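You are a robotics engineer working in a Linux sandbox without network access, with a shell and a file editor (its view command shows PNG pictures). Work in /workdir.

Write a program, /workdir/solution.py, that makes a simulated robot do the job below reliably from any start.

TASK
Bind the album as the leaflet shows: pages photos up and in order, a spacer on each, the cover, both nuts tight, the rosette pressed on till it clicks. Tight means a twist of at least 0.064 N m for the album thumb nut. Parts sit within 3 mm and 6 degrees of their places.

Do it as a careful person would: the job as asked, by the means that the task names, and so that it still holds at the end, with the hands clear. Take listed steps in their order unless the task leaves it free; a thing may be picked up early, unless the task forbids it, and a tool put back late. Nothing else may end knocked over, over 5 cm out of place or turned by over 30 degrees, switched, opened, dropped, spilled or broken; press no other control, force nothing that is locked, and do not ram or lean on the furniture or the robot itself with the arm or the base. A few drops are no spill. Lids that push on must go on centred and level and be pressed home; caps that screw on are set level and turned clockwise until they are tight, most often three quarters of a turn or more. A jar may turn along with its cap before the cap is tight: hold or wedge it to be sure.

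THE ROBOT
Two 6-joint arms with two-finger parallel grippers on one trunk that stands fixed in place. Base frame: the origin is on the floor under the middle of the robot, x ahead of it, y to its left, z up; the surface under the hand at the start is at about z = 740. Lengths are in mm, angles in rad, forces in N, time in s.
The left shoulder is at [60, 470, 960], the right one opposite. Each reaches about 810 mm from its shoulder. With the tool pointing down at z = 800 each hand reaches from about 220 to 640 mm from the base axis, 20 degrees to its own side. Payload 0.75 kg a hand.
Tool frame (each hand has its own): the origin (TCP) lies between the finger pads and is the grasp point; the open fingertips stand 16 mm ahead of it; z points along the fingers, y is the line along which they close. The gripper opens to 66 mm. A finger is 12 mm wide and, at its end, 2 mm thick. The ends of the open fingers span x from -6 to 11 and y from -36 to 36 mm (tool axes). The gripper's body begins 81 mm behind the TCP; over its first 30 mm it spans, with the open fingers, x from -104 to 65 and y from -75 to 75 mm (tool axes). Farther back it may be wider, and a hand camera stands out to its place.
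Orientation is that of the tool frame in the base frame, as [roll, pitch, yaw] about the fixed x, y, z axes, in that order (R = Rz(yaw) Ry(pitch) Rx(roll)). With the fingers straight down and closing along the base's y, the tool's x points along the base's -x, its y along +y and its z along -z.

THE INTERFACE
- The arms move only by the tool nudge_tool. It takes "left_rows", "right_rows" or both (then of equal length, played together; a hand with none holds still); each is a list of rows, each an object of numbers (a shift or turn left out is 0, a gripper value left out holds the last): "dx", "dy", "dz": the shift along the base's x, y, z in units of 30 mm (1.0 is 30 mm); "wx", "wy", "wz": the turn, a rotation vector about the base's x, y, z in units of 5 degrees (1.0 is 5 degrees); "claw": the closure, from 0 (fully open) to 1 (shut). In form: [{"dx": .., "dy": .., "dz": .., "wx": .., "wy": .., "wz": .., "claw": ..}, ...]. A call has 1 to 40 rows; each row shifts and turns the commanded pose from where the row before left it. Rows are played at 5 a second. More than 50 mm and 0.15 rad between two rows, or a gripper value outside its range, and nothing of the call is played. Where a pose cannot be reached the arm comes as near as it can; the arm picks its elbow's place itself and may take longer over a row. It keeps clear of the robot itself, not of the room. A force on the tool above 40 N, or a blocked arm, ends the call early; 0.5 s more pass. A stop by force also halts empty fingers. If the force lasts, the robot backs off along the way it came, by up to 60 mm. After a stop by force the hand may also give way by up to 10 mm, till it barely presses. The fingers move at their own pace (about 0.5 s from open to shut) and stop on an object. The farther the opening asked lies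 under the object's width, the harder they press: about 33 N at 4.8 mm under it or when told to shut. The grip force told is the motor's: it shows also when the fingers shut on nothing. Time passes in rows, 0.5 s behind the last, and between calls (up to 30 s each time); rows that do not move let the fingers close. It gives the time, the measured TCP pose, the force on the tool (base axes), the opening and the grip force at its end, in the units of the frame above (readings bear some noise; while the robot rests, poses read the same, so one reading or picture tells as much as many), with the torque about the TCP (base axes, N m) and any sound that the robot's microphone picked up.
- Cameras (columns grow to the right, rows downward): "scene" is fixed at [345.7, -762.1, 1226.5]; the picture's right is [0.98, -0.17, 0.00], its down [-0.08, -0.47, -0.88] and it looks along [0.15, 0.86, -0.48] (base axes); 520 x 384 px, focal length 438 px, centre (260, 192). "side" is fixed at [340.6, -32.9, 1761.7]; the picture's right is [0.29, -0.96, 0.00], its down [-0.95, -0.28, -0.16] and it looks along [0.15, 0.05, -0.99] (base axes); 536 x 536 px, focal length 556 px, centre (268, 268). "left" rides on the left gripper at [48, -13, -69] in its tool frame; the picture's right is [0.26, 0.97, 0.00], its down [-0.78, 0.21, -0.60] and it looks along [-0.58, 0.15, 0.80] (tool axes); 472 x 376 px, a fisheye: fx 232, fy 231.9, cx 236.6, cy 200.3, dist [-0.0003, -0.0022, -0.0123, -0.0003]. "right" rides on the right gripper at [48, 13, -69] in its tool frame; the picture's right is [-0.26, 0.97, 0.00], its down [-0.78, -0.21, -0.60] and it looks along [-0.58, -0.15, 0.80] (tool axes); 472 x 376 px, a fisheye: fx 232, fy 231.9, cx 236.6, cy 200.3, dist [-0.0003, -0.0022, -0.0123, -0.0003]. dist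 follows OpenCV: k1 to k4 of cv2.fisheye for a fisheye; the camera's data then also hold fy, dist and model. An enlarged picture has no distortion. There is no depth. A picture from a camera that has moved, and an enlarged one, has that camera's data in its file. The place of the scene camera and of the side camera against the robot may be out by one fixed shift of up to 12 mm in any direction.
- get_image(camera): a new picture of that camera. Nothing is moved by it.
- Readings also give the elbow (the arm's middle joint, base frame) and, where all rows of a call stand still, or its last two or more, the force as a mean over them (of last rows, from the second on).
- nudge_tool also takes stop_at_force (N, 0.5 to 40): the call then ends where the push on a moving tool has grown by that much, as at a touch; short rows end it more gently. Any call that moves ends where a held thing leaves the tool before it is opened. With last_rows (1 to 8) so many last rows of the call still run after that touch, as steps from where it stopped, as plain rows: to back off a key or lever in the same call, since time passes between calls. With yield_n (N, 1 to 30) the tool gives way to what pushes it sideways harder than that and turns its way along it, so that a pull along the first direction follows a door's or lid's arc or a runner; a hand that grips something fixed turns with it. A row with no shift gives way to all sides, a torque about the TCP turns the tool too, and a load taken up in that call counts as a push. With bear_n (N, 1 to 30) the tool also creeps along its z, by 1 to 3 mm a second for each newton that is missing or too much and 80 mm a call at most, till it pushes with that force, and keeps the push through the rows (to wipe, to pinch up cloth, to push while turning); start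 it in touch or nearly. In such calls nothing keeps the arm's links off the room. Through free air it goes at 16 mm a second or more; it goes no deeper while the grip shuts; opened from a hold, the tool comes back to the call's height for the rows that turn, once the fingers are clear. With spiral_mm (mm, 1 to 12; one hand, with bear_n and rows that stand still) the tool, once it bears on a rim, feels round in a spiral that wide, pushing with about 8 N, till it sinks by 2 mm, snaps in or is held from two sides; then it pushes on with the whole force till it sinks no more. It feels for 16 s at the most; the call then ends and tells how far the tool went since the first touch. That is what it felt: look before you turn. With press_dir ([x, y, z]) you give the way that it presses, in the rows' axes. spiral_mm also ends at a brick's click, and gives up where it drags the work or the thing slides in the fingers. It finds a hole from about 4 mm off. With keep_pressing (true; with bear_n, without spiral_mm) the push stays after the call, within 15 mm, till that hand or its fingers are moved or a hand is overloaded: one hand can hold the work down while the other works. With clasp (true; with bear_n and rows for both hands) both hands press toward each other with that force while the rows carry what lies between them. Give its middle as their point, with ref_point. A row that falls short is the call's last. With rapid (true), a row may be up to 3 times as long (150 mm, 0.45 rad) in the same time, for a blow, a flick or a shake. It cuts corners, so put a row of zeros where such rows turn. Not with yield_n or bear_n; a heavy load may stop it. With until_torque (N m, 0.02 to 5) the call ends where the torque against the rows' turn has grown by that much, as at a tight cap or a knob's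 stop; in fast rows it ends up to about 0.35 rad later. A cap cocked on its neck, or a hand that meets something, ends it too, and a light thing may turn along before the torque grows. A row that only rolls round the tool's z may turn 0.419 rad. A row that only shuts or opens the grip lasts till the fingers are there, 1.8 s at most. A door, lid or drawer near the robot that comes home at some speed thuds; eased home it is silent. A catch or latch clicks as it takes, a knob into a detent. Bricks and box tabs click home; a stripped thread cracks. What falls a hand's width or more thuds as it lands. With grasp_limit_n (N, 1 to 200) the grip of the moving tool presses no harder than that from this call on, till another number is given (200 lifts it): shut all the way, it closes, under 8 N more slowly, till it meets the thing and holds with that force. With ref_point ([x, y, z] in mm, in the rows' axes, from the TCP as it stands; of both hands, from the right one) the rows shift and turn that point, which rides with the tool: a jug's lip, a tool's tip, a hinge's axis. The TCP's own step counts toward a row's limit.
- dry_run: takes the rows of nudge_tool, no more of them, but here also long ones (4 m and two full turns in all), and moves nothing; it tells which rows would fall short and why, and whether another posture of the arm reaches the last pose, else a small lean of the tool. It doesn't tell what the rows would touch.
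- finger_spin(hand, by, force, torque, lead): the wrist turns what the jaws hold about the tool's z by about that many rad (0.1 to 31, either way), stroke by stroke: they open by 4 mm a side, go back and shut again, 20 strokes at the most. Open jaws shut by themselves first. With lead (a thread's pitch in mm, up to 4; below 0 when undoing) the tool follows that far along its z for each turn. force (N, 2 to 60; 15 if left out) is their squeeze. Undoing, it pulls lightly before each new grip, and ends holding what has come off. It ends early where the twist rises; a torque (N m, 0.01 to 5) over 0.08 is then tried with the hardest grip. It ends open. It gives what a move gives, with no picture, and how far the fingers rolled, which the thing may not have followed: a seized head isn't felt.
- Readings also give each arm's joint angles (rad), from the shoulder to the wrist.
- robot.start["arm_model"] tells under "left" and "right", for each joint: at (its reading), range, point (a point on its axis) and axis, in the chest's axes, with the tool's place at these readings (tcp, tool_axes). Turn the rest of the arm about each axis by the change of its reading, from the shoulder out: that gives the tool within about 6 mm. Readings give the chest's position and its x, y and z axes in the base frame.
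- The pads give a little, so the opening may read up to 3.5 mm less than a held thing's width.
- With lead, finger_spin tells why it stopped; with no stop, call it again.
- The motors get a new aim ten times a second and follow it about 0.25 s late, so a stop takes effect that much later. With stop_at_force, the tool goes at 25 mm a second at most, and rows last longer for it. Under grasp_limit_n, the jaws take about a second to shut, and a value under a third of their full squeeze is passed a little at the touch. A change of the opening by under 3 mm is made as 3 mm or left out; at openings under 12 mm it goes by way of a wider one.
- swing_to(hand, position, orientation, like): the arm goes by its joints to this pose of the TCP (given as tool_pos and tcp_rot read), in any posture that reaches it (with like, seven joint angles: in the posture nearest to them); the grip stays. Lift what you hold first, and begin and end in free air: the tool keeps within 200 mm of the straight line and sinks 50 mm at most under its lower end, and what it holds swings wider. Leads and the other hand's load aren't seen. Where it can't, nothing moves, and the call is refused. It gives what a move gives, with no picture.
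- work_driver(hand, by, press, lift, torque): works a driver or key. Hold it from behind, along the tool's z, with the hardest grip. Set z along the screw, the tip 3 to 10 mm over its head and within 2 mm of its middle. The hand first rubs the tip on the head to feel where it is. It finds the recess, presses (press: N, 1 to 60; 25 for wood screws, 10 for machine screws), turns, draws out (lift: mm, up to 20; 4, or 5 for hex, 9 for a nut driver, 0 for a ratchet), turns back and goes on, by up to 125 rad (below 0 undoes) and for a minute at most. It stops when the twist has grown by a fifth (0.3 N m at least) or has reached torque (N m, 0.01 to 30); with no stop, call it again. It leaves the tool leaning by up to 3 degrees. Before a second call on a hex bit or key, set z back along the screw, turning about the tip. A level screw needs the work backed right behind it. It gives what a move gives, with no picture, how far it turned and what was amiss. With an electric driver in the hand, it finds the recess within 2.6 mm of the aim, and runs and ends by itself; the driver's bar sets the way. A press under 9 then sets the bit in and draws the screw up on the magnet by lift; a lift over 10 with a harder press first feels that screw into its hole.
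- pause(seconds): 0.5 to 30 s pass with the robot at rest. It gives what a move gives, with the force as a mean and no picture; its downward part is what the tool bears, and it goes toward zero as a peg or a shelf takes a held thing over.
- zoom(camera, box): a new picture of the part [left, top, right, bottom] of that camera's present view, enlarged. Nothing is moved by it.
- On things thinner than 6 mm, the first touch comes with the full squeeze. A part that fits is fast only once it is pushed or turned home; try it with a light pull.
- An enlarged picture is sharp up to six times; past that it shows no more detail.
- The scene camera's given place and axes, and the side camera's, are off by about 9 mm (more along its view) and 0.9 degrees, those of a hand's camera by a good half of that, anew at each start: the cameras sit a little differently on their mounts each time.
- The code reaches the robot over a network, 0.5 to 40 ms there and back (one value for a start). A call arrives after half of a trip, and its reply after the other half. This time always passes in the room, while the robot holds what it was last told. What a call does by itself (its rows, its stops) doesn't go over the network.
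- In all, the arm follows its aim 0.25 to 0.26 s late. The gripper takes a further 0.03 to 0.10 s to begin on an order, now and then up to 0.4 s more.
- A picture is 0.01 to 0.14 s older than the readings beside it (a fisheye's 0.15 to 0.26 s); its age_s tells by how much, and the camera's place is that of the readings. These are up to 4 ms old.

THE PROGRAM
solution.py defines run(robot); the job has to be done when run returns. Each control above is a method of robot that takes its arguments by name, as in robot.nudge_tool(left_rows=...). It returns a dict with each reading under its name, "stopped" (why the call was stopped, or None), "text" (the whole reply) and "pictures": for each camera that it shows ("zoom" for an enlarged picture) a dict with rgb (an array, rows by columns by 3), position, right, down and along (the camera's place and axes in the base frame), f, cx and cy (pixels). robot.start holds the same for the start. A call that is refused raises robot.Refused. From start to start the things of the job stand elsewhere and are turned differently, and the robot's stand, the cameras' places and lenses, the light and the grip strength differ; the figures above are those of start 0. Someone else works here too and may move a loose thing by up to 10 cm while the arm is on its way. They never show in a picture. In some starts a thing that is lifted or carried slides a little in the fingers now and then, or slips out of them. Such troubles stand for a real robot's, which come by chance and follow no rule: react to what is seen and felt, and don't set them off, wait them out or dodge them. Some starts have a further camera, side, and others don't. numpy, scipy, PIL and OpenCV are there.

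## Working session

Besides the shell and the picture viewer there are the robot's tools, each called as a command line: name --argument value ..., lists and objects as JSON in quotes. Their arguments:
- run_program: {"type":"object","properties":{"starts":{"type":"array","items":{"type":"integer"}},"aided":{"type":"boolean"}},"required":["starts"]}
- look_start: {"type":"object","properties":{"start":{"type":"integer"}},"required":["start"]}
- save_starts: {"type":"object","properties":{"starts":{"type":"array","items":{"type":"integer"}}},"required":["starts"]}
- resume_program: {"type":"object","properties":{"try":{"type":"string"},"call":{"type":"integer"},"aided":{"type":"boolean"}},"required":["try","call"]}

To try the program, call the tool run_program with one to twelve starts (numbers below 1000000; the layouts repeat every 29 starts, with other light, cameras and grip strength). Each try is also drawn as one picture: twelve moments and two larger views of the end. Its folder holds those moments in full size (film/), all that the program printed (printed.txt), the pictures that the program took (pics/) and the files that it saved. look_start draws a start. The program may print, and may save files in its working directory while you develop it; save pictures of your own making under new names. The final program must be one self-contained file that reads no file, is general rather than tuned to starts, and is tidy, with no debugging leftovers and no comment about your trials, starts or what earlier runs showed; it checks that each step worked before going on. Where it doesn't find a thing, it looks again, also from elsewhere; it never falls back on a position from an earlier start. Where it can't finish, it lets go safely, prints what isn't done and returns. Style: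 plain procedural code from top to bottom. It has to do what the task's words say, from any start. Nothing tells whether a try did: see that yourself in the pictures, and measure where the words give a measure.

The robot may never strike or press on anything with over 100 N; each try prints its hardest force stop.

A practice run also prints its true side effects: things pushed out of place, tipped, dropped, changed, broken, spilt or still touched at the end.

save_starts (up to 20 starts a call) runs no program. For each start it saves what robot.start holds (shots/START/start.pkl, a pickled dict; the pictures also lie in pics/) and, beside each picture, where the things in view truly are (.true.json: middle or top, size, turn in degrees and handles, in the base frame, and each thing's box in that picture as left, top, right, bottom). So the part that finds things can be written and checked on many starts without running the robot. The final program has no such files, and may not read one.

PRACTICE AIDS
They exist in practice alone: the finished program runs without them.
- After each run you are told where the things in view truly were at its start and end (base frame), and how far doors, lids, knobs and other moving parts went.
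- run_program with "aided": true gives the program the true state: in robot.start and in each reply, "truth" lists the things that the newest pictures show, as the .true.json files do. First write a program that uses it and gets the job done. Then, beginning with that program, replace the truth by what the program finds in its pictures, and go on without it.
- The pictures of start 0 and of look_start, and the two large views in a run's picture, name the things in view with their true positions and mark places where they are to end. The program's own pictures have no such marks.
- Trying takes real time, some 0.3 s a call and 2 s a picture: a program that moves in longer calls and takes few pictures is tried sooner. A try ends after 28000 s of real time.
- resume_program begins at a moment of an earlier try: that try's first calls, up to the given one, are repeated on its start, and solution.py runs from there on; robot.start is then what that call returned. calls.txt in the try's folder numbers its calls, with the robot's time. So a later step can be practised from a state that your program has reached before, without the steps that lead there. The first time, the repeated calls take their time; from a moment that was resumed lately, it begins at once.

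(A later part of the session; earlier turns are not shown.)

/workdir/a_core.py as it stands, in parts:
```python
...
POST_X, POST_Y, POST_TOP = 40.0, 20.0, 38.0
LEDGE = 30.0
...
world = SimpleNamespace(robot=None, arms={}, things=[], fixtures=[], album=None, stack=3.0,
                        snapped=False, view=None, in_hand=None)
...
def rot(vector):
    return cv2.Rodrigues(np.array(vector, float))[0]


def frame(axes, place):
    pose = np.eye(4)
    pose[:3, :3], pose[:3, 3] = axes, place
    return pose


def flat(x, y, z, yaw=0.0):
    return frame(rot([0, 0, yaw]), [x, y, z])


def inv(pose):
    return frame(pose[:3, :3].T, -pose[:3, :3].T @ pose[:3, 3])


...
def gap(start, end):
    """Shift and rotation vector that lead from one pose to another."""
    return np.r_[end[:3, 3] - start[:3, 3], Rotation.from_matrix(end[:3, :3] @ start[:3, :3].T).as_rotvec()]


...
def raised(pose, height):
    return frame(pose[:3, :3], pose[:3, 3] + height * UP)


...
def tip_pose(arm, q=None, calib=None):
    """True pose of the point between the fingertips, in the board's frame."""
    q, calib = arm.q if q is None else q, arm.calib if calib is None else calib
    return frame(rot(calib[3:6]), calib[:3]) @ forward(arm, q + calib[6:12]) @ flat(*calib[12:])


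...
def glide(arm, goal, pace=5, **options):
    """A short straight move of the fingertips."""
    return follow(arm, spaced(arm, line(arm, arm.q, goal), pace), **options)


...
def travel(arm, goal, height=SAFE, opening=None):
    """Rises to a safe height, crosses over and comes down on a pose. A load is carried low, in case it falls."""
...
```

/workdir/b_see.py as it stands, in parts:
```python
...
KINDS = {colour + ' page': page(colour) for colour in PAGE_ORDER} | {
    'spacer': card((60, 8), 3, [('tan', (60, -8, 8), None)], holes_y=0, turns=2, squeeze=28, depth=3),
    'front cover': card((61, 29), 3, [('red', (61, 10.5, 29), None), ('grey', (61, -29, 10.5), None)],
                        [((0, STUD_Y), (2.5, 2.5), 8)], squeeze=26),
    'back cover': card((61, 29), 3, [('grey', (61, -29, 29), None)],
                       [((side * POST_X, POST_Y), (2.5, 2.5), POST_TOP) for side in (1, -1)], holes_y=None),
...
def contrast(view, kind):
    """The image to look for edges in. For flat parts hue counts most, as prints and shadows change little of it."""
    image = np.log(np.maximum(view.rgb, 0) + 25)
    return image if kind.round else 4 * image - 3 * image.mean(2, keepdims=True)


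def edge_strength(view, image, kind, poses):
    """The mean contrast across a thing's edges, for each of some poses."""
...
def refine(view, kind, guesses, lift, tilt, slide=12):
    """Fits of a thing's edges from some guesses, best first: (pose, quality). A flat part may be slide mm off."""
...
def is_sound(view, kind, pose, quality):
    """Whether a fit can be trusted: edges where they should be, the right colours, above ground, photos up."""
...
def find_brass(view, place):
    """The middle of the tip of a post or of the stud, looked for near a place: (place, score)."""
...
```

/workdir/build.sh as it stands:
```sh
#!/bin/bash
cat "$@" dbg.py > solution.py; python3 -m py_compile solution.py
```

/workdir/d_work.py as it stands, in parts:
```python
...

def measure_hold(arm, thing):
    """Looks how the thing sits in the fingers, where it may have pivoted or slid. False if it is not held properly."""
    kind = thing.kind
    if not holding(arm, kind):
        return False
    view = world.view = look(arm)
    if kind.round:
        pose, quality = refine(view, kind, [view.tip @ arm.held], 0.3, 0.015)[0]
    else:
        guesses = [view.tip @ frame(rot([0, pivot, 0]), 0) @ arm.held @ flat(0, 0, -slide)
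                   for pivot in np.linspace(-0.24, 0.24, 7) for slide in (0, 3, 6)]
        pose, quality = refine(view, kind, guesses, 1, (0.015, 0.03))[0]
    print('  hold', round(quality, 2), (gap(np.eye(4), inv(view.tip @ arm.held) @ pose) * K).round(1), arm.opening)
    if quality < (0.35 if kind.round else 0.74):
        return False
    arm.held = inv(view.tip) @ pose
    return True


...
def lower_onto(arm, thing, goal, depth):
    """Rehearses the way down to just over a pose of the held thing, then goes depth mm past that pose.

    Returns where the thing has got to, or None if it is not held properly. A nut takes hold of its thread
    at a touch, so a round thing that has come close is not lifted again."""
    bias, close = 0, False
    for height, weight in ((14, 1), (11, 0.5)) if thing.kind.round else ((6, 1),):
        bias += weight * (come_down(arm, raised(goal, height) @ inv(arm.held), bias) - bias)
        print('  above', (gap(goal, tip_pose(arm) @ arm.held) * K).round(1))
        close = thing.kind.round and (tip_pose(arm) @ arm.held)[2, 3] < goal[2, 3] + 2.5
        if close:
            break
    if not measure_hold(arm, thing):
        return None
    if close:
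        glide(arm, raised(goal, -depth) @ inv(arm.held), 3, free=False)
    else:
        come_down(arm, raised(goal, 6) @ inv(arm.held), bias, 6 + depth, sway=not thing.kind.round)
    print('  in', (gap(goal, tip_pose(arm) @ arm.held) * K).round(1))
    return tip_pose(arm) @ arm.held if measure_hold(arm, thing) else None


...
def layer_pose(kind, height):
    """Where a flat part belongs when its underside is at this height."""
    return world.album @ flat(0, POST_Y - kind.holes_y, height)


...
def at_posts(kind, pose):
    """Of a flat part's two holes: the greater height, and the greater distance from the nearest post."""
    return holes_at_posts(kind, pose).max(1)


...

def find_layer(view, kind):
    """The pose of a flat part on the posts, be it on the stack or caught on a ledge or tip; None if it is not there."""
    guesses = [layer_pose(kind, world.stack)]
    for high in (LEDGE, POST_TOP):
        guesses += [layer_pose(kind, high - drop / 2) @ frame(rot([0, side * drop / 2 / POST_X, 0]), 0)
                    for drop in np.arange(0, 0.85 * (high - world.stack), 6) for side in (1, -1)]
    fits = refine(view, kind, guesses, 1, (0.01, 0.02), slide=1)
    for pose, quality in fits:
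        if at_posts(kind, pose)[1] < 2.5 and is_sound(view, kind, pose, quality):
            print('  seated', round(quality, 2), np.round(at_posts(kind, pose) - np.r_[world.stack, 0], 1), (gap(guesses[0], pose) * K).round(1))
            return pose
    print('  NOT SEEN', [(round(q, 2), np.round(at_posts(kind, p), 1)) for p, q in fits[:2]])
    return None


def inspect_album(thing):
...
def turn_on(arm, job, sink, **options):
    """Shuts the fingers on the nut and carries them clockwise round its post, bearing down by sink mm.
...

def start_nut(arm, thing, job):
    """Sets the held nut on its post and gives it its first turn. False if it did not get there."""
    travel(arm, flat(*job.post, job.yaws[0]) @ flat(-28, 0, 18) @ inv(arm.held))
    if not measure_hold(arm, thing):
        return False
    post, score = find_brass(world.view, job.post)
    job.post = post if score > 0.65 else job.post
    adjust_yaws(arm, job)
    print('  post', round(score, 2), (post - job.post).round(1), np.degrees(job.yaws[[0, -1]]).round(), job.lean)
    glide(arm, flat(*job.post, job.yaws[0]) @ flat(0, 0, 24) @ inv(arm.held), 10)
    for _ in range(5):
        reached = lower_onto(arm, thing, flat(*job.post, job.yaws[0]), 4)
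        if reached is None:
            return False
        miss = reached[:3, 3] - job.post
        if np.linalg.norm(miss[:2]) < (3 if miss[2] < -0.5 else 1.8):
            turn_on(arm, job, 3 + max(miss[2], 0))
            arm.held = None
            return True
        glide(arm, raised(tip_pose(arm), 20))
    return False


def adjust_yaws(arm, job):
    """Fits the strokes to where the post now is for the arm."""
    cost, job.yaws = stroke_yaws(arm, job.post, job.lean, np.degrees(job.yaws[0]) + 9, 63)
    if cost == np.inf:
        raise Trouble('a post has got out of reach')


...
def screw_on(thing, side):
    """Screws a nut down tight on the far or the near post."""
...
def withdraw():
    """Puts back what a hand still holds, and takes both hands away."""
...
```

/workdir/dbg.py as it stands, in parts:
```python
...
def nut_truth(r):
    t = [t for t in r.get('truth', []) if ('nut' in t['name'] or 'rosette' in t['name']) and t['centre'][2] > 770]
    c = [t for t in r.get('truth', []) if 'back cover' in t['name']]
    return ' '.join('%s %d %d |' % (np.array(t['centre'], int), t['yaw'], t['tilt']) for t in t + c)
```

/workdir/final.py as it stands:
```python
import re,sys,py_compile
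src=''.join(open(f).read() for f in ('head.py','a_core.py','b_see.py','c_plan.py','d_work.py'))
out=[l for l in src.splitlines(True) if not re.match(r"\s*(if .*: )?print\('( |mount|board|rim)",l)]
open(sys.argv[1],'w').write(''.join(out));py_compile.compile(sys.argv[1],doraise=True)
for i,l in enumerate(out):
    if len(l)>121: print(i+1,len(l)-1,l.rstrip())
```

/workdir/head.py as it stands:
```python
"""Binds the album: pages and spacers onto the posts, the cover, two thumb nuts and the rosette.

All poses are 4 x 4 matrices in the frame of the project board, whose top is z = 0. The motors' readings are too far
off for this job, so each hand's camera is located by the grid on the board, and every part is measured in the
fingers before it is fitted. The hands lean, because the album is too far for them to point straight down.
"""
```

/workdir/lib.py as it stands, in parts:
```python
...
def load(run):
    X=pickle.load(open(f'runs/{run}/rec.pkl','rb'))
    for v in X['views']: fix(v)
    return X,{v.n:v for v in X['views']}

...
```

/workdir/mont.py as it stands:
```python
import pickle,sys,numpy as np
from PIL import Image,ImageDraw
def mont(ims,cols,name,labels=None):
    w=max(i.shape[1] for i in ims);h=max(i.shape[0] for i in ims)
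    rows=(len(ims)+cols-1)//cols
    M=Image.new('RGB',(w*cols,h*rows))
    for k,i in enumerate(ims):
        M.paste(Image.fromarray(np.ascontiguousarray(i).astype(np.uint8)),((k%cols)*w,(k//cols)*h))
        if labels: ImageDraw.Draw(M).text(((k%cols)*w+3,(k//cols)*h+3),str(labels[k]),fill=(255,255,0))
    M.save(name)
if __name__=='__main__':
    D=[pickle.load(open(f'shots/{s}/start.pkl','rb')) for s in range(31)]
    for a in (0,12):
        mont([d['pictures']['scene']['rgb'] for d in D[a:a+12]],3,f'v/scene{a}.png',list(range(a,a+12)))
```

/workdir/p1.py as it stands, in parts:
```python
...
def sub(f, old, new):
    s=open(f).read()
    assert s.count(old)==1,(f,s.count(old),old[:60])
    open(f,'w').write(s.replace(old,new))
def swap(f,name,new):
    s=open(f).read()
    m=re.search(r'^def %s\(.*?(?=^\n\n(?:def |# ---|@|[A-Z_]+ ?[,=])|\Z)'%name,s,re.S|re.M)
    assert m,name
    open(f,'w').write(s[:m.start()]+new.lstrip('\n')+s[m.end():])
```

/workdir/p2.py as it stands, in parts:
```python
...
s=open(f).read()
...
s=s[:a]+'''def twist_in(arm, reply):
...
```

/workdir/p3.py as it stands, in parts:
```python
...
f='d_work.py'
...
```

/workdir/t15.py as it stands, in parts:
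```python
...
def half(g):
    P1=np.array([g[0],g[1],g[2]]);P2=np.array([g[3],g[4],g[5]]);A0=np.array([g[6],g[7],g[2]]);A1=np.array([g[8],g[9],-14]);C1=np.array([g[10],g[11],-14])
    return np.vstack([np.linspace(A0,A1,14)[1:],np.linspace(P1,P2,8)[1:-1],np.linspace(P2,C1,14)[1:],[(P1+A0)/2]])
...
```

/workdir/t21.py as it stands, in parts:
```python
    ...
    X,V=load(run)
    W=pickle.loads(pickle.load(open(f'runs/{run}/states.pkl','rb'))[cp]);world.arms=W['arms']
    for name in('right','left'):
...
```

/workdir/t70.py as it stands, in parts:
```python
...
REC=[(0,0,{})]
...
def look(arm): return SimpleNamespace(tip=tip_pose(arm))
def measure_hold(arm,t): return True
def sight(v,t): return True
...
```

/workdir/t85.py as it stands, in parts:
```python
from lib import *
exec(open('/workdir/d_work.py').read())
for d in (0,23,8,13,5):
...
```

```bash
cd /workdir && python3 t102.py 2>&1 | tail -3; cat t102.py
```

```text
    ~~~~~~~~~~~^^^^^^^^^^^^^^^
cv2.error: OpenCV(4.12.0) /io/opencv/modules/imgcodecs/src/loadsave.cpp:1146: error: (-215:Assertion failed) !_img.empty() in function 'imwrite'

import re,sys,numpy as np,cv2
runs=sys.argv[1:];W,Hh=640,140
img=np.full((Hh*len(runs),2*W,3),255,np.uint8)
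def pl(r,k,x,y,lo,hi,c,line=True):
    P=[(int(k*W+a*64),int(r*Hh+(hi-b)/(hi-lo)*Hh)) for a,b in zip(x,np.clip(y,lo,hi)) if np.isfinite(b)]
    for p in P: cv2.circle(img,p,2,c,-1)
    if line: cv2.polylines(img,[np.array(P)],False,c,1)
for r,run in enumerate(runs):
    k=0;T=[];H=[];tot=0
    for l in open('runs/%s/printed.txt'%run):
        m=re.search(r' turn ([\d.]+) \[.*?\] ([\d.]+) ([\d.-]+) ([\d.-]+) ([\d.]+) (.*)',l)
        if m:
            tot+=float(m[1])/360
            n=re.findall(r'\[ *(\d+) +(-?\d+) +(\d+)\] (-?\d+) (\d+)',m[6])
            n=[x for x in n if int(x[2])>775 and (int(x[0])>int(n[-1][0]))==(k==0)]
            T.append((tot,float(m[4]),float(m[3]),float(n[0][3]) if n else np.nan))
        m=re.search(r' nut ([\d.]+) \[.*?\] ([\d.]+) strayed',l)
        if m: H.append((tot,float(m[2])))
        if 'CHECKPOINT screw_on' in l:
            T=np.array(T);H=np.array(H)
            cv2.rectangle(img,(k*W,r*Hh),(k*W+W,r*Hh+Hh),(0,0,0))
            for t in range(10): cv2.line(img,(k*W+t*64,r*Hh),(k*W+t*64,r*Hh+Hh),(220,220,220))
            pl(r,k,[0,10],[0,0],-.3,.4,(200,200,200))
            pl(r,k,T[:,0],T[:,1],-.3,.4,(255,0,0))
            d=(-np.diff(T[:,3])+180)%360-180
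            pl(r,k,T[1:,0],np.where(abs(d)>90,np.nan,d)/150,-.3,.4,(0,160,0),False)
            pl(r,k,H[:,0],H[:,1],29,38,(0,0,255))
            cv2.putText(img,'%s n%d F%.0f'%(run[4:],k,np.median(T[:,2])),(k*W+470,r*Hh+14),0,.45,(0,0,0))
            k+=1;T=[];H=[];tot=0
cv2.imwrite('v/a.png',img)
```

```bash
cd /workdir && python3 t102.py 041_start22 041_start24 041_start25 041_start46 041_start55 041_start28; awk '/CHECKPOINT prepare/{f=1} f{print} /stack_up front/{exit}' runs/041_start55/printed.txt | grep -n -B12 -A8 -E "RUB|NOT SEEN" | cut -c1-170 | head -130
```

```text
54-  pick spacer [-0.1  0.3  0.2 -0.3  4.  -2.5] [-0.1  0.2  0.  -2.6  3.2 -0.1] 14.8
55-  release [-0.5  0.2  3.3 -1.3  0.6  2.7]
56-  plan spacer 0.0 left [31, 0, 0, 3] 0.0 None hind 0.0
57-  sight spacer 1.0 1.0 [ -0.3   0.1  -0.4  -7.8 -17.4   1.8]
58-  pick spacer [-0.1  0.1 -1.1  3.5  0.  -0.9] [ 0.4 -0.1 -1.   2.6 -2.6 -1.6] 14.8
59-  hold 0.93 [-0.1  0.3 -0.1 -1.2 -8.9 -3. ] 14.8
60-  above [ 0.6  0.6  7.8  1.   0.7 -3.7]
61-  hold 0.95 [ 1.2  0.1 -0.  -2.4 37.2 -6.4] 14.8
62-  in [ 0.8  0.6 -6.3  1.  -3.2  3. ]
63-  hold 0.7 [-1.  -0.1 -0.1 -0.3 12.9  4.4] 14.8
64-  release [-0.1 -0.2  1.2 -0.7 -1.8 -3.9]
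65-  posts 0.78 0.95 [[39.4, 20.0], [-40.0, 20.2]]
66:  NOT SEEN [(np.float64(0.68), array([8.9, 1.5])), (np.float64(0.66), array([39.2,  2. ]))]
67-  plan spacer 0.0 left [31, 0, 0, 3] 0.0 None hind 0.0
68-  sight spacer 1.0 1.0 [ -1.4   0.   -0.4  -5.8 -19.2  -4. ]
69-  pick spacer [ 0.3  0.3 -0.5 -2.5 -1.9  0. ] [-0.1  1.  -0.8  2.4 -0.1  0.2] 15.2
70-  hold 0.98 [ 1.6  0.3  0.5 -1.9 10.6 -8.3] 15.2
71-  above [-0.5 -0.2  6.3 -1.4  2.9 -2.6]
72-  hold 0.98 [ 0.3  0.   0.2 -1.   9.5 -1.1] 15.2
73-  in [ 0.8  0.5 -5.3  1.8 -5.1  2.2]
74-  hold 0.84 [-0.8 -0.1 -0.3 -1.6  4.   2.8] 15.2
--
97-  pick spacer [ 0.3  0.5  0.7  1.6  0.4 -0.3] [0.2 0.6 0.6 1.2 0.4 0.8] 15.2
98-  release [ 0.2 -0.5  4.4 -2.5  1.  -1.8]
99-  plan spacer 0.0 left [31, 0, 0, 3] 0.0 None hind 0.0
100-  sight spacer 1.0 1.0 [  0.2  -0.3  -0.4  -3.1 -22.4  -0.8]
101-  pick spacer [ 0.5 -0.1 -0.5  5.4  0.5  0.9] [-0.1  0.5 -0.9  7.1  3.9  4.2] 14.8
102-  hold 0.93 [ 0.1  0.3 -0.3 -0.9 -0.5  2.1] 14.8
103-  above [ 1.   0.6  6.8 -0.1 -1.3  1.1]
104-  hold 0.85 [ 1.   0.2  0.2 -1.7 33.4 -7.5] 14.8
105-  in [ 0.4  1.7 -5.9  3.7  1.   2.2]
106-  hold 0.74 [-1.1 -0.2 -0.2 -0.3  3.   5.3] 14.8
107-  release [ 0.4 -0.3  2.1 -6.6  0.9  1.2]
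108-  posts 0.52 0.51 [[40.4, 20.8], [-40.6, 20.8]]
109:  NOT SEEN [(np.float64(0.94), array([16.8,  1.3])), (np.float64(0.88), array([28.7,  2.4]))]
110-  plan spacer 0.0 left [31, 0, 0, 3] 0.0 None hind 0.0
111-  sight spacer 1.0 1.0 [  0.2   0.4  -0.5  -5.4 -16.4   8.1]
112-  pick spacer [ 0.6 -0.1 -0.4 -0.5 -0.8  4.7] [ 0.4  0.1 -0.8  2.7  0.6 -0.1] 14.8
113-  hold 0.98 [ 0.3  0.3  0.1 -2.3 -0.1 -1.1] 14.8
114-  above [-0.1  1.5  5.2  5.2  2.3 -0.3]
115-  hold 0.92 [-0.1  0.2  0.1 -0.5 -3.5  0. ] 14.8
116-  in [ 0.9 -2.7 -0.4 -6.4 -6.6 -3.6]
117-  hold 0.98 [ 0.6 -0.1 -0.6 -1.3 35.9 -4.9] 14.8
118-  hold 0.98 [ -0.4  -0.    0.4  -0.8 -25.5   4.4] 14.8
119-  above [ 1.4 -0.6  8.1 -5.4 -3.1  3. ]
120-  hold 0.93 [-0.3  0.   0.2 -0.1 -9.2  1.8] 14.8
121-  in [-1.1  1.7 -8.5  8.3  4.8 -4.7]
122-  hold 0.9 [ 0.4 -0.1 -0.1 -1.   3.4 -0.8] 14.8
123-  hold 0.97 [-0.1 -0.1 -0.1  0.2 -1.5  2.6] 14.8
124-  down [25.1  0.7] [ 0.   0.7 25.1  6.2 -0.9  0.1]
125-  release [-0.3  0.2  0.8  3.   1.7 -0.7]
126-  posts 0.87 0.68 [[40.2, 19.8], [-40.2, 19.4]]
127-  seated 0.95 [12.9  1. ] [  -0.5   -0.5    8.2    0.1 -118.1   -2.4]
128:  RUB [ 1.1 -0.4  0.1  0.7 -1.7  2.5]
129-  posts 0.87 0.71 [[40.2, 20.0], [-40.4, 20.0]]
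130-  seated 0.92 [13.7  1.2] [  -0.8   -0.3    8.1   -0.6 -141.4    1.6]
131:  RUB [ 1.5 -0.9  0.   2.2 -0.8  1.6]
132-  posts 0.86 0.73 [[40.2, 19.8], [-40.2, 20.0]]
133-  seated 0.92 [14.4  0.8] [-0.6 -0.1 10.6  0.3 95.  -1.2]
134:  RUB [ 0.5 -1.2  0.1  1.2 -0.9  1.8]
135-  posts 0.86 0.79 [[40.2, 20.0], [-40.0, 20.0]]
136-  seated 0.93 [1.4 0.5] [ -0.4   0.1   0.8   0.2 -15.4   2.3]
137-CHECKPOINT stack_up spacer call 308 real 1048
138-  plan pink page 0.0 left [31, 0, 0, 5.5] -0.0 None hind 0.0
139-  sight pink page 0.97 0.97 [ 3.8 -0.8 -2.7 -3.7 -0.4  0.9]
140-  pick pink page [ 0.5 -0.8  0.4  6.3 14.7  2.6] [ 0.4  0.5  0.4 10.5 15.3  7.1] 55.1
141-  hold 0.99 [ 0.3  0.2 -0.1  5.7 24.   8.9] 55.1
142-  above [ 0.8 -0.4  7.4 -2.5 -3.5 -1.3]
--
171-  sight blue page 0.95 0.95 [  2.4   0.2  -4.1 -10.9   6.3  -0.8]
172-  pick blue page [-0.1 -0.7 -0.1  7.  10.3  6.6] [-0.6  0.4 -1.3 12.  15.4  3.7] 55.1
173-  hold 0.92 [-0.1  0.2 -0.2  7.9 -0.9  3.2] 55.1
174-  above [-0.1 -0.2  6.4 -4.9 -0.5 -0.3]
175-  hold 0.92 [ 0.1 -0.   0.3  2.8  4.2 -1. ] 55.1
176-  in [-0.6  1.  -7.8  6.9  1.7 -0.3]
177-  hold 0.97 [-0.3 -0.1 -0.3  4.3 -8.7  2.5] 55.1
178-  hold 0.96 [ 0.1 -0.1  0.3  0.7  3.9 -0.9] 55.1
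179-  down [27.5  0.2] [ 0.1 -0.2 27.5 -1.6  0.4  0.7]
180-  release [ 0.1 -0.2  4.5 -1.6  0.4  0.7]
181-  posts 0.72 0.75 [[38.2, 20.6], [-40.0, 20.6]]
182-  seated 1.0 [5.1 1. ] [ 0.2  0.9  3.5 -0.4 40.  -1.6]
183:  RUB [ 1.4 -1.  -0.2  5.9 -2.   0.6]
184-  posts 0.72 0.8 [[38.6, 20.4], [-39.6, 20.4]]
185-  seated 0.99 [4.8 0.8] [ 0.5  0.4  3.4  0.6 34.2 -2.4]
186:  RUB [ 1.5 -0.9 -0.3  0.2 -4.7  0.5]
187-  posts 0.71 0.8 [[39.0, 20.2], [-39.6, 20.6]]
188-  seated 1.0 [1.2 0.7] [0.2 0.5 0.9 2.3 6.9 3.1]
189-CHECKPOINT stack_up blue page call 405 real 1517
190-  plan spacer 6.2 right [36, 0, 0, 3] 1.0 (array([-125.,  -61.,    0.]), np.float64(0.0)) hind 0.0
191-  sight spacer 1.0 1.0 [ -0.4   1.1   1.    5.5  -3.6 -11.7]
192-  pick spacer [ 0.7  1.5  0.7 -1.7  3.9  2.9] [-0.6  0.2 -0.2 -4.9  9.2 -2.2] 15.2
193-  release [-0.9  1.1  4.   2.9 -2.4  2.7]
194-  plan spacer 0.0 left [31, 0, 0, 3] 0.0 None hind 0.0
```

View /workdir/v/a.png

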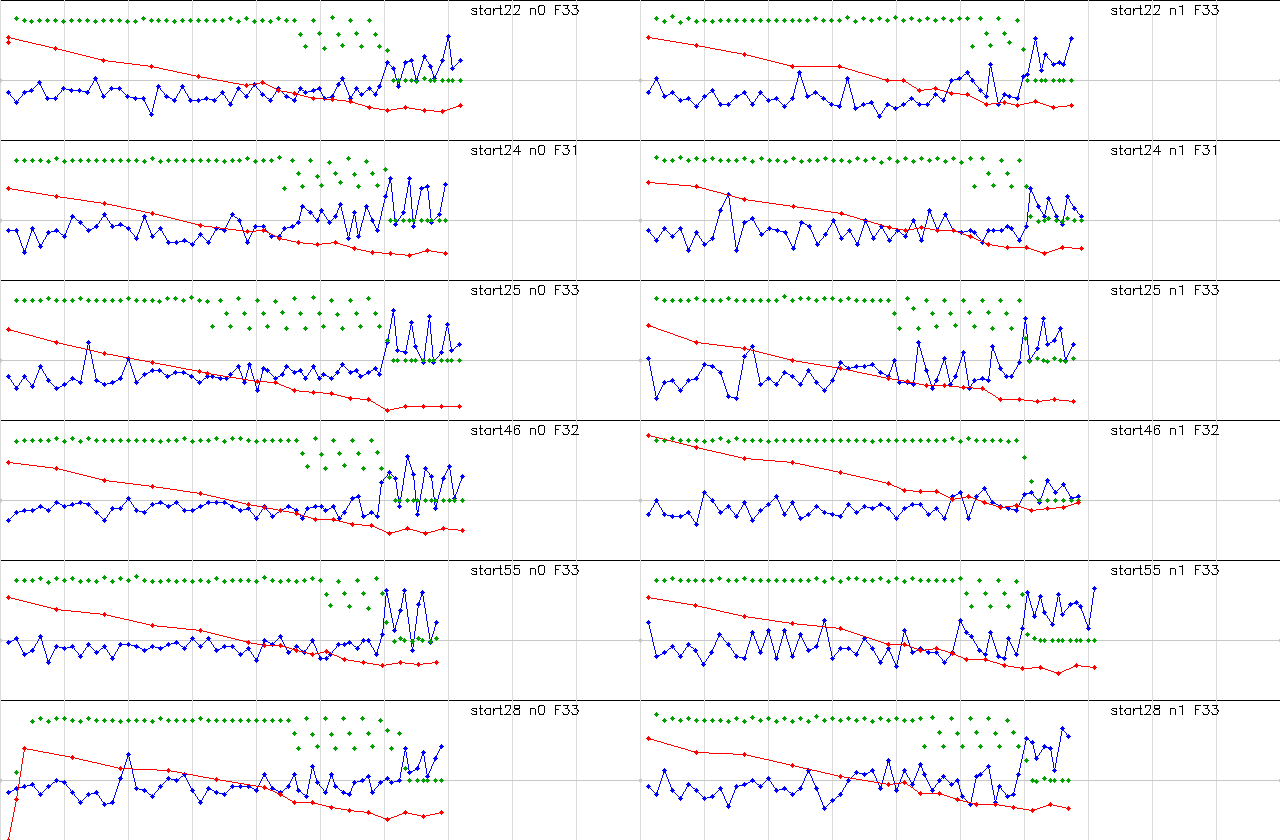

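```bash
cd /workdir && cat > t107.py <<'E'
from lib import *
import glob
exec(open('/workdir/d_work.py').read())
def new_layer(view, kind):
    guesses = [layer_pose(kind, world.stack)]
    for high in (LEDGE, POST_TOP):
        guesses += [layer_pose(kind, high - drop / 2) @ frame(rot([0, side * drop / 2 / POST_X, 0]), 0)
                    for drop in np.arange(0, 0.85 * (high - world.stack), 6) for side in (1, -1)]
    roll = np.arcsin((POST_TOP - world.stack) / (POST_Y + 28))
    guesses += [world.album @ frame(rot([roll, 0, 0]), [0, POST_Y, POST_TOP]) @ flat(0, dy - kind.holes_y, 0) for dy in (-3, 0, 3)]
    fits = refine(view, kind, guesses, 1, (0.01, 0.02), slide=1)
    image=contrast(view,kind)
    return [(round(q,2),round(float(edge_strength(view,image,kind,[p])[0]),2),at_posts(kind,p).round(1),bool(is_sound(view,kind,p,q))) for p,q in fits]
for run in sys.argv[1:]:
    X,V=load(run); S=pickle.load(open(f'runs/{run}/states.pkl','rb')); keys=sorted(S)
    for n,v in V.items():
        for name,g,a,r in v.fits:
            if a==(1,(0.01,0.02)):
                k=max(x for x in keys if x<n); st=pickle.loads(S[k]); world.stack=st['stack']; world.album=g[0]@inv(flat(0,POST_Y-KINDS[name].holes_y,world.stack))
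                F=new_layer(v,KINDS[name]); s=[f for f in F if f[3]]
                old=next(((round(q,2),at_posts(KINDS[name],p).round(1)) for p,q in r if is_sound(v,KINDS[name],p,q) and at_posts(KINDS[name],p)[1]<2.5),None)
                same=s and old and abs(s[0][2]-old[1]).max()<0.5
                if not same: print(run,n,name,world.stack,'old',old,'new',s[:3], [f for f in F if not f[3]][:1])
E
time python3 t107.py 041_start28 041_start22 041_start46 041_start55 041_start24 2>&1 | sed 's/np.float64//g; s/array//g' | cut -c1-260
grep -h "^  hold" runs/039*/printed.txt runs/041*/printed.txt | awk '$NF>13.5 && $NF<16 {print int($2*20)/20}' | sort -n | uniq -c
```

```text
041_start28 388 front cover 28.0 old None new [((1.0), 0.59, ([37.6,  2.8]), True), ((1.0), 0.59, ([37.6,  2.8]), True)] [((0.68), 0.44, ([28.6,  3.7]), False)]
041_start28 396 front cover 28.0 old None new [((0.99), 0.59, ([38.4,  2. ]), True), ((0.99), 0.59, ([38.4,  2. ]), True)] [((0.63), 0.45, ([28.6,  3.1]), False)]
041_start28 399 front cover 28.0 old ((0.83), ([29.6,  1.9])) new [((1.0), 0.6, ([37.3,  2. ]), True), ((1.0), 0.6, ([37.3,  2. ]), True), ((0.83), 0.49, ([29.6,  1.9]), True)] [((0.77), 0.48, ([35.6,  2.1]), False)]
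041_start22 309 blue page 23.0 old None new [] [((0.87), 0.5, ([20.7,  1. ]), False)]
041_start22 407 front cover 28.0 old None new [] [((0.68), 0.4, ([42.2,  2.6]), False)]
041_start46 120 cream page 8.0 old None new [((0.85), 0.46, ([39.6,  2.3]), True), ((0.84), 0.46, ([39.8,  2.3]), True)] [((0.78), 0.43, ([8.7, 2.1]), False)]
041_start46 185 spacer 10.0 old None new [] [((0.67), 0.4, ([9.5, 0.9]), False)]
041_start55 171 spacer 10.0 old None new [] [((0.68), 0.41, ([8.9, 1.5]), False)]
041_start55 252 spacer 15.0 old None new [] [((0.94), 0.53, ([16.8,  1.3]), False)]
041_start55 290 spacer 15.0 old ((0.92), ([28.7,  1.2])) new [((0.92), 0.53, ([37.3,  2.7]), True), ((0.92), 0.52, ([28.7,  1.2]), True), ((0.89), 0.53, ([15.7,  0.5]), True)] [((0.8), 0.5, ([36.6,  2.2]), False)]
041_start24 182 green page 13.0 old None new [] [((0.94), 0.56, ([11.6,  0.8]), False)]
      1 0.55
      2 0.65
      5 0.7
     20 0.75
     30 0.8
     59 0.85
    121 0.9
    108 0.95
     20 1
real	0m27.302s
user	0m25.893s
sys	0m1.457s
```

```bash
cd /workdir && ls runs/041_start25 && head -c 900 runs/041_start25/calls.txt && ls runs/041_start25/pics | head -5 && ls runs/041_start25/pics | wc -l; grep -c "left the tool" runs/039*/printed.txt runs/037*/printed.txt runs/034*/printed.txt runs/033*/printed.txt | tr '\n' ' ' | sed 's/runs\///g; s/\/printed.txt//g'; echo; grep -h -B3 -A2 "left the tool" runs/039*/printed.txt | cut -c1-140 | head -40
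```

```text
calls.txt
film
film.png
pics
printed.txt
rec.pkl
solution.py
states.pkl
1 2.4 s swing_to
2 3.3 s nudge_tool
3 3.3 s zoom
4 4.9 s swing_to
5 5.9 s pause
6 5.9 s get_image
7 8.5 s nudge_tool
8 11.0 s nudge_tool
9 13.3 s nudge_tool
10 15.8 s nudge_tool
11 20.0 s nudge_tool
12 20.7 s swing_to
13 23.2 s swing_to
14 24.1 s nudge_tool
15 24.1 s zoom
16 25.7 s swing_to
17 26.7 s pause
18 26.7 s get_image
19 29.3 s nudge_tool
20 31.9 s nudge_tool
21 34.2 s nudge_tool
22 36.7 s nudge_tool
23 40.0 s nudge_tool
24 40.8 s swing_to
25 40.8 s get_image
26 49.5 s nudge_tool
27 50.2 s swing_to
28 50.2 s get_image
29 56.0 s nudge_tool
30 56.7 s swing_to
31 62.3 s nudge_tool
32 63.0 s swing_to
33 63.0 s get_image
34 69.0 s nudge_tool
35 69.7 s swing_to
36 69.7 s get_image
37 73.6 s nudge_tool
38 74.3 s swing_to
39 74.3 s get_image
40 79.7 s nudge_tool
41 80.5 s swing_to
42 80.5 s get_image
43 84.9 s nudge_tool
44 85.6 s swing_to
45 85.6 s get_image
46 89.5 s nudge_tool
47 90.2000_left.json
000_left.png
000_right.json
000_right.png
000_scene.json
284
039_start10:0 039_start14:0 039_start15:0 039_start17:0 039_start18:1 039_start20:0 039_start21:0 039_start22:1 039_start3:0 037_start0:0 037_start13:0 037_start23:0 037_start27:1 037_start3:0 037_start5:0 037_start6:1 037_start8:4 037_start9:1 034_start12:0 034_start19:1 034_start23:3 034_start32:0 034_start35:1 034_start37:0 034_start4:0 034_start42:0 034_start45:1 034_start5:0 034_start7:0 034_start9:2 033_start1:0 033_start11:0 033_start13:0 033_start16:1 033_start27:0 033_start3:0 033_start6:0 033_start8:1 
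  release [-0.2 -0.   4.6  0.3  1.4  2. ]
  plan spacer 0.0 left [31, 0, 0, 3] 0.0 None hind 0.0
  sight spacer 1.0 1.0 [  0.6  -0.4  -0.4  -2.  -11.7   4.3]
   [call 283 nudge_tool] stopped in row 2 (left hand): the held thing left the tool; the commanded pose is now the measured one
  pick spacer [-0.4  1.8 -1.7 15.6  7.4  6.5] [ 0.1  2.4 -4.  18.   7.7  5.3] 0.0
  plan spacer 0.0 left [31, 0, 0, 3] 0.0 None hind 0.0
--
  hold 0.95 [ 0.   0.1 -6.  -0.8 93.   2.4] 55.0
  above [-0.6 -0.5  5.9 -1.5  3.8 -0.3]
  hold 0.93 [-0.3  0.1 -0.3 -2.8 -7.4 -2.3] 55.0
   [call 306 nudge_tool] stopped in row 1 (left hand): the held thing left the tool; the commanded pose is now the measured one
  in [  0.4  -0.7   6.7 -10.2  -9.2   1. ]
  LOOK FOR blue page [-55.  -1.  49.]
```

```bash
cd /workdir && cat p1.py && cat > p5.py <<'E'
from p1 import *
f='d_work.py'
sub(f,'''def measure_hold(arm, thing):
    """Looks how the thing sits in the fingers, where it may have pivoted or slid. False if it is not held properly."""
''','''def measure_hold(arm, thing, trusting=False):
    """Looks how the thing sits in the fingers, where it may have pivoted or slid.

    False if it is gone or, unless the last measure is to be trusted, if it cannot be made out."""
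''')
sub(f,'''    if quality < (0.35 if kind.round else 0.74):
        return False
''','''    if quality < (0.35 if kind.round else 0.74):
        return trusting
''')
sub(f,'''    if not measure_hold(arm, thing):
        return None
    if close:''','''    if not measure_hold(arm, thing, trusting=thing.kind.round):
        return None
    if close:''')
sub(f,'''    return tip_pose(arm) @ arm.held if measure_hold(arm, thing) else None''','''    return tip_pose(arm) @ arm.held if measure_hold(arm, thing, trusting=thing.kind.round) else None''')
swap(f,'find_layer','''def find_layer(view, kind):
    """The pose of a flat part at the posts, be it on the stack or caught on their ledges or tips; None if not there."""
    guesses = [layer_pose(kind, world.stack)]
    for high in (LEDGE, POST_TOP):
        guesses += [layer_pose(kind, high - drop / 2) @ frame(rot([0, side * drop / 2 / POST_X, 0]), 0)
                    for drop in np.arange(0, 0.85 * (high - world.stack), 6) for side in (1, -1)]
    if kind.holes_y:
        slope = rot([np.arcsin((POST_TOP - world.stack) / (kind.holes_y + kind.half[1])), 0, 0])
        guesses += [world.album @ frame(slope, [0, POST_Y, POST_TOP]) @ flat(0, y - kind.holes_y, 0) for y in (-3, 0, 3)]
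    fits = refine(view, kind, guesses, 1, (0.01, 0.02), slide=1)
    pose, quality = next((fit for fit in fits if is_sound(view, kind, *fit)), (None, 0))
    if pose is not None: print('  seated', round(quality, 2), np.round(at_posts(kind, pose) - np.r_[world.stack, 0], 1), (gap(guesses[0], pose) * K).round(1))
    if pose is None: print('  NOT SEEN', [(round(q, 2), np.round(at_posts(kind, p), 1)) for p, q in fits[:2]])
    return pose if pose is not None and at_posts(kind, pose)[1] < 2.5 else None
''')
swap(f,'start_nut','''def start_nut(arm, thing, job):
    """Sets the held nut on its post and gives it its first turn. False if it did not get there.

    Once it has touched the post it is only slid into line, as lifting it could lift the album."""
    travel(arm, flat(*job.post, job.yaws[0]) @ flat(-28, 0, 18) @ inv(arm.held))
    if not measure_hold(arm, thing):
        return False
    post, score = find_brass(world.view, job.post)
    print('  post', round(score, 2), (post - job.post).round(1), np.degrees(job.yaws[[0, -1]]).round(), job.lean)
    job.post = post if score > 0.65 else job.post
    adjust_yaws(arm, job)
    goal = flat(*job.post, job.yaws[0])
    glide(arm, raised(goal, 24) @ inv(arm.held), 10)
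    if lower_onto(arm, thing, goal, 4) is None:
        return False
    for _ in range(2):
        if np.linalg.norm(gap(goal, tip_pose(arm) @ arm.held)[:2]) > 1.6:
            glide(arm, raised(goal, -3) @ inv(arm.held), 3, free=False)
            print('  slid', (gap(goal, tip_pose(arm) @ arm.held) * K).round(1), nut_truth(REC[-1][2]))
    turn_on(arm, job, 3 + max(gap(goal, tip_pose(arm) @ arm.held)[2], 0))
    arm.held = None
    return True
''')
E
python3 p5.py && python3 final.py /tmp/final.py && diff d_work_v41.py d_work.py | grep -c . ; sed -i 's/def measure_hold(arm,t): return True/def measure_hold(arm,t,trusting=False): return True/' t70.py; ./build.sh a_core.py b_see.py c_plan.py d_work.py; python3 t70.py 3 2>&1 | grep -v -E "back|SET BACK|nut 1|tight" | tail -22
```

```text
import re
def sub(f, old, new):
    s=open(f).read()
    assert s.count(old)==1,(f,s.count(old),old[:60])
    open(f,'w').write(s.replace(old,new))
def swap(f,name,new):
    s=open(f).read()
    m=re.search(r'^def %s\(.*?(?=^\n\n(?:def |# ---|@|[A-Z_]+ ?[,=])|\Z)'%name,s,re.S|re.M)
    assert m,name
    open(f,'w').write(s[:m.start()]+new.lstrip('\n')+s[m.end():])
1592 121         guesses += [world.album @ frame(slope, [0, POST_Y, POST_TOP]) @ flat(0, y - kind.holes_y, 0) for y in (-3, 0, 3)]
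74
  pick nut [ 0.  -0.  -0.   7.5  3.7  3.8] [ 0.  -0.  -0.   7.5  3.7  3.8] 17.0
  post 0.9 [0. 0. 0.] [  3. -39.] 39
  above [-0.   0.1 13.9  0.   0.   0. ]
  above [-0.   0.1 10.9  0.   0.   0. ]
  in [ 0.  -0.  -4.  -0.6 -0.4 -0.5]
  turn 42.0 [ 1.3  0.7  4.1 -7.4 -6.5 -1.4] 17 33 -0.0 0 
ROWS namespace(rows=3200, calls=282)
  pick nut [ 0.   0.  -0.  -4.9  6.5 -4.9] [ 0.   0.  -0.  -4.9  6.5 -4.9] 17.0
  post 0.9 [0. 0. 0.] [45.  0.] 31
  above [ 0.  -0.2 13.9 -0.   0.  -0. ]
  above [ 0.  -0.2 10.9 -0.   0.  -0. ]
  in [-0.  -0.  -4.  -0.6  0.5 -0. ]
  turn 45.0 [-1.2 -0.3 -9.5 -8.4  2.  -5. ] 17 33 -0.0 0 
ROWS namespace(rows=5511, calls=457)
  plan rosette 0.2 right [36, 0, 0, -1.5] 7.0 None hind 0.0
  pick rosette [ 0.   0.  -0.  -2.7  6.3 -1.3] [ 0.   0.  -0.  -2.7  6.3 -1.3] 29.0
  stud 0.9 [0. 0. 5.]
  above [ 0.  -0.2 14.  -0.   0.  -0. ]
  above [ 0.  -0.2 11.  -0.   0.  -0. ]
  in [ 0.   0.  -6.   0.5 -0.3  0.4]
  touch [-0.  -0.  -1.   0.2 -0.1  0.2]
  press 8 [0, 0, 0] [-14.7  -3.  -24.6  12.2  77.5 -31.7] 
```

```bash
cd /workdir && cat > p6.py <<'E'
from p1 import *
f='d_work.py'
sub(f,'''        slope = rot([np.arcsin((POST_TOP - world.stack) / (kind.holes_y + kind.half[1])), 0, 0])
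        guesses += [world.album @ frame(slope, [0, POST_Y, POST_TOP]) @ flat(0, y - kind.holes_y, 0) for y in (-3, 0, 3)]
''','''        slope = np.arcsin((POST_TOP - world.stack) / (kind.holes_y + kind.half[1]))
        on_tips = world.album @ frame(rot([slope, 0, 0]), [0, POST_Y, POST_TOP])
        guesses += [on_tips @ flat(0, y - kind.holes_y, 0) for y in (-3, 0, 3)]
''')
sub(f,'''    pose, quality = next((fit for fit in fits if is_sound(view, kind, *fit)), (None, 0))
    if pose is not None: print('  seated', round(quality, 2),''','''    pose = next((fit[0] for fit in fits if is_sound(view, kind, *fit)), None)
    if pose is not None: print('  seated', round(max(q for p, q in fits if p is pose), 2),''')
E
python3 p6.py && cat > lint.py <<'E'
import ast,sys,builtins
src=open(sys.argv[1]).read(); T=ast.parse(src)
top={}
for n in T.body:
    if isinstance(n,(ast.FunctionDef,ast.ClassDef)): top[n.name]=n
    elif isinstance(n,(ast.Import,ast.ImportFrom)):
        for a in n.names: top[a.asname or a.name]=n
    elif isinstance(n,ast.Assign):
        for t in ast.walk(n):
            if isinstance(t,ast.Name) and isinstance(t.ctx,ast.Store): top.setdefault(t.id,n)
used={n.id for n in ast.walk(T) if isinstance(n,ast.Name) and isinstance(n.ctx,ast.Load)}
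print('unused top',[k for k in top if k not in used])
for f in T.body:
    if isinstance(f,ast.FunctionDef):
        st={n.id for n in ast.walk(f) if isinstance(n,ast.Name) and isinstance(n.ctx,ast.Store)}|{a.arg for a in ast.walk(f) if isinstance(a,ast.arg)}|{n.name for n in ast.walk(f) if isinstance(n,(ast.FunctionDef,ast.ExceptHandler)) and n is not f and n.name}
        ld={n.id for n in ast.walk(f) if isinstance(n,ast.Name) and isinstance(n.ctx,ast.Load)}
        un=[x for x in st-ld if x!='_']; ud=[x for x in ld-st if x not in top and not hasattr(builtins,x)]
        if un or ud: print(f.name,'unused',un,'undefined',ud)
attrs_s={n.attr for n in ast.walk(T) if isinstance(n,ast.Attribute) and isinstance(n.ctx,ast.Store)}|{k.arg for n in ast.walk(T) if isinstance(n,ast.Call) and getattr(n.func,'id','')=='SimpleNamespace' for k in n.keywords}
attrs_l={n.attr for n in ast.walk(T) if isinstance(n,ast.Attribute) and isinstance(n.ctx,ast.Load)}
print('unused attrs',attrs_s-attrs_l)
E
python3 final.py /tmp/final.py; python3 lint.py /tmp/final.py; grep -n "print" /tmp/final.py; wc /tmp/final.py; grep -n -i -E "start [0-9]|trial|debug|truth|open\(" /tmp/final.py
```

```text
unused top []
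unused attrs set()
757:    """The image to look for edges in. For flat parts hue counts most, as prints and shadows change little of it."""
1906:        print('Stopped:', trouble)
1909:    print('Not done: ' + ', '.join(left) if left else 'The album is bound.')
 1909 12528 94571 /tmp/final.py
```

```bash
cd /workdir && cat > e9.py <<'E'


RESUME = ('041_start3', 354, 'trial')
_lower = lower_onto
OFFSETS = [(0, -2.6), (-4.5, 0.5)]
def lower_onto(arm, thing, goal, depth):
    off = OFFSETS.pop(0) if OFFSETS and thing.name == 'nut' else (0, 0)
    r = _lower(arm, thing, flat(*off, 0) @ goal, depth)
    print('  OFFSET', off, nut_truth(REC[-1][2]))
    return r
def is_tight(job):
    return job.turns > 0.7
def trial():
    screw_on(world.things[12], 1)
    screw_on(world.things[13], -1)
    withdraw()
E
./build.sh a_core.py b_see.py c_plan.py d_work.py e9.py
```

```text
(no output)
```

resume_program --try "041_start3" --call 354 --aided true

```text
start 3: the program ran to its end; ended at 1126 s after 93 calls; force stops 0; side effects: none; picture: runs/042_start3/film.png
truly, at the start (base frame, mm): red album page middle [635.0, 245.0, 755.0], turned -90.0 degrees; spacer strip middle [480.0, -150.0, 754.0], turned -90.0 degrees; cream album page middle [480.0, 155.0, 755.0], turned -90.0 degrees; spacer strip middle [480.0, -198.0, 754.0], turned -90.0 degrees; green album page middle [480.0, 335.0, 755.0], turned -90.0 degrees; spacer strip middle [480.0, -246.0, 754.0], turned -90.0 degrees; pink album page middle [635.0, 155.0, 755.0], turned -90.0 degrees; spacer strip middle [480.0, -294.0, 754.0], turned -90.0 degrees; blue album page middle [480.0, 245.0, 755.0], turned -90.0 degrees; spacer strip middle [480.0, -342.0, 754.0], turned -90.0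 degrees; album front cover middle [635.0, -155.0, 757.0], turned -90.0 degrees; album thumb nut middle [598.0, -347.0, 752.0], turned 124.0 degrees; album thumb nut middle [332.0, -427.0, 746.0], turned -164.0 degrees; red rosette middle [698.0, -246.0, 752.0], turned 28.0 degrees; album back cover middle [505.0, 0.0, 765.0], turned -90.0 degrees; brown project board middle [560.0, 0.0, 746.0], turned -90.0 degrees
truly, at the end (base frame, mm): red album page middle [506.0, 0.0, 751.0], turned -90.0 degrees; spacer strip middle [506.0, 20.0, 752.0], turned -90.0 degrees; cream album page middle [506.0, 0.0, 756.0], turned -90.0 degrees; spacer strip middle [506.0, 20.0, 757.0], turned -90.0 degrees; green album page middle [506.0, 0.0, 761.0], turned -90.0 degrees; spacer strip middle [506.0, 20.0, 762.0], turned -90.0 degrees; pink album page middle [506.0, 0.0, 766.0], turned -90.0 degrees; spacer strip middle [506.0, 20.0, 767.0], turned -90.0 degrees; blue album page middle [506.0, 0.0, 771.0], turned -90.0 degrees; spacer strip middle [506.0, 20.0, 772.0], turned -90.0 degrees; album front cover middle [506.0, 0.0, 778.0], turned -90.0 degrees; album thumb nut middle [546.0, 20.0, 788.0], turned -144.0 degrees; album thumb nut middle [466.0, 20.0, 788.0], turned -20.0 degrees; red rosette middle [699.0, -246.0, 752.0], turned 28.0 degrees; album back cover middle [506.0, 0.0, 765.0], turned -90.0 degrees; brown project board middle [561.0, 0.0, 746.0], turned -90.0 degrees
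 -0.3  0.5]  turn 45.0 [-2.4  2.9 -1.4  5.   2.3  3. ] 16.7 32.4 -0.03 1084.8 [545  20 788] -144 0 | [465  20 788] 160 0 | [505   0 765] -90 0 |
   back [-1.5  0.2  0.6]  turn 45.0 [-2.3  0.4 -1.6  2.8  2.5  1.7] 16.9 33.2 -0.01 1091.9 [545  20 788] -144 0 | [465  20 788] 115 0 | [505   0 765] -90 0 |
   back [-0.6  0.6  0.8]  turn 45.0 [-2.9  0.9 -2.2  5.4 -1.3  3.2] 16.8 32.8 0.05 1098.8 [546  19 788] -145 0 | [466  20 788] 70 0 | [506   0 765] -90 0 |
   back [ 1.  -0.8 -0.1]  turn 44.0 [-2.   2.6 -1.9  4.6  4.3  2.8] 16.8 32.9 -0.04 1105.6 [545  20 788] -144 0 | [465  19 788] 23 0 | [505   0 765] -90 0 |
   back [ 0.1 -1.3  0.1]  turn 45.0 [-2.3  2.7 -1.5  6.   2.5  3.6] 16.8 33.1 -0.07 1112.7 [546  20 788] -144 0 | [466  20 788] -20 0 | [506   0 765] -90 0 |
  nut 1.0 [-0.5 -0.2] 35.7 strayed [-0.4 -0.3] [45.  0.] [ 1.  1. -3. -3.  2.  3.] [546  20 788] -144 0 | [466  20 788] -20 0 | [506   0 765] -90 0 |
CHECKPOINT screw_on nut call 443 real 1649
calls 447 real 468 02:43 02:51 
.........................................................................................................................................................................................................................................................................................................................................................................................................................................................................................................................................................................................................................................................................................................................................................................................................................................................................................................................................................................................................................................................................................................................................................................................................................................................................................................................................................................................................................................................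...................................................................................................
```

```bash
cd /workdir; grep -v "^   back" runs/042_start3/printed.txt | cut -c1-190 | head -60
```

```text
  plan nut 9.7 right [31, 0, 0, -2.5] -15.0 (array([-125.,  -72.,    0.]), np.float64(0.0)) hind 0.0
  sight nut 1.0 1.0 [ 0.5  0.   0.5 -1.1 -6.5  0. ]
  pick nut [ 0.1 -0.   0.  -3.4  6.3  1.5] [-1.   1.  -0.9 -1.5 10.1 -0.1] 17.1
  release [ 0.1 -0.9  0.1 -2.2  0.7 -1.9]
  plan nut 3.6 left [39, 0, 0, -2.5] -22.0 None hind 0.0
  sight nut 1.0 1.0 [ 1.6 -0.7  0.7 -8.5 -8.   0. ]
  pick nut [-0.   0.7 -0.3 13.7  7.6 12.3] [-0.1  0.1 -0.3 11.9  7.1  9.6] 17.1
  hold 1.0 [-0.4  0.6 -0.1 -0.6  1.9 -0. ] 16.9
  post 0.93 [ 0.  -0.2  0. ] [  3. -36.] 39
  above [-0.3  1.8 13.1  2.5  0.2  1.7]
  above [ 0.4 -0.2 10.1 -0.9  3.4  1.3]
  hold 1.0 [ 0.  -0.1 -0.1 -0.9  0.9 -0. ] 16.9
  in [  1.7  -2.    2.5  -4.2 -12.5  -9.3]
  hold 1.0 [ 0.   0.  -0.1 -1.1  1.1 -0. ] 16.9
  OFFSET (0, -2.6) [546  16 789] 167 0 | [505   0 765] -90 0 |
  slid [ 0.4 -2.   2.5 -0.5 -4.2  2.5] [545  17 789] 167 1 | [505   0 765] -90 0 |
  slid [0.2 0.1 0.9 2.3 0.2 9.5] [546  20 788] 170 0 | [506   0 765] -90 0 |
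  turn 42.0 [ 1.9  1.9  0.2 -0.1 -1.9  0.9] 16.9 15.4 -0.09 964.0 [546  19 788] 127 1 | [506   0 765] -90 1 |
  nut 1.0 [ 1.  -0.1] 35.6 strayed [-1.4  0.3] [  3. -39.] [ 0. -0. -2.  1. -1.  1.] [546  20 788] 127 0 | [506   0 765] -90 0 |
  nut 0.98 [0.2 0.2] 35.1 strayed [-1.2  0.5] [  3. -36.] [ 1. -1. -0.  0. -2.  2.] [546  19 788] -144 0 | [506  -1 765] -90 0 |
CHECKPOINT screw_on nut call 407 real 1422
  plan nut 1.0 right [31, 0, 0, -2.5] -68.0 None hind 0.0
  sight nut 0.98 0.98 [ 0.3 -0.1  3.6 -1.5  4.8 -0. ]
  pick nut [ 0.2 -0.6 -0.3 -7.2  5.4 -6.3] [ -1.2  -0.9  -1.  -10.4  12.8  -4.1] 17.2
  hold 1.0 [-0.2 -0.5 -0.  -0.7  2.1 -0. ] 17.1
  post 0.93 [ 1.2 -0.2  0. ] [45.  0.] 31
  above [ 0.1 -2.2 12.  -5.7  1.  -1.3]
  above [-0.9  1.  10.1 -0.3  0.   4.5]
  hold 1.0 [ 0.1  0.1 -0.  -0.9  1.3 -0. ] 17.1
  in [ 2.1  1.2  1.5  6.  -7.8 -4.5]
  hold 1.0 [-0.2  0.  -0.  -0.1  0.5 -0. ] 17.1
  OFFSET (-4.5, 0.5) [546  19 788] -144 0 | [463  21 789] -57 1 | [506  -1 765] -90 0 |
  slid [ -0.3   2.2   1.2  11.7 -15.5   3.3] [546  19 788] -144 0 | [465  22 789] -57 1 | [506   0 765] -90 0 |
  slid [ 0.6  1.   0.5 12.8 -9.1  1.5] [546  20 788] -144 0 | [466  20 788] -61 0 | [506   0 765] -90 0 |
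  turn 45.0 [-2.5  2.  -2.   5.4 -1.6  3.4] 17.1 16.0 -0.01 1070.6 [546  20 788] -144 0 | [466  20 788] -105 0 | [506   0 765] -90 0 |
  nut 1.0 [-0.2  0.9] 36.3 strayed [-0.7 -0.6] [45.  0.] [ 1. -1. -0.  0.  0. -1.] [546  20 788] -144 0 | [466  20 788] -105 0 | [506   0 765] -90 0 |
  nut 1.0 [-0.5 -0.2] 35.7 strayed [-0.4 -0.3] [45.  0.] [ 1.  1. -3. -3.  2.  3.] [546  20 788] -144 0 | [466  20 788] -20 0 | [506   0 765] -90 0 |
CHECKPOINT screw_on nut call 443 real 1649
calls 447 real 468 02:43 02:51 
..............................................................................................................................................................................................
```

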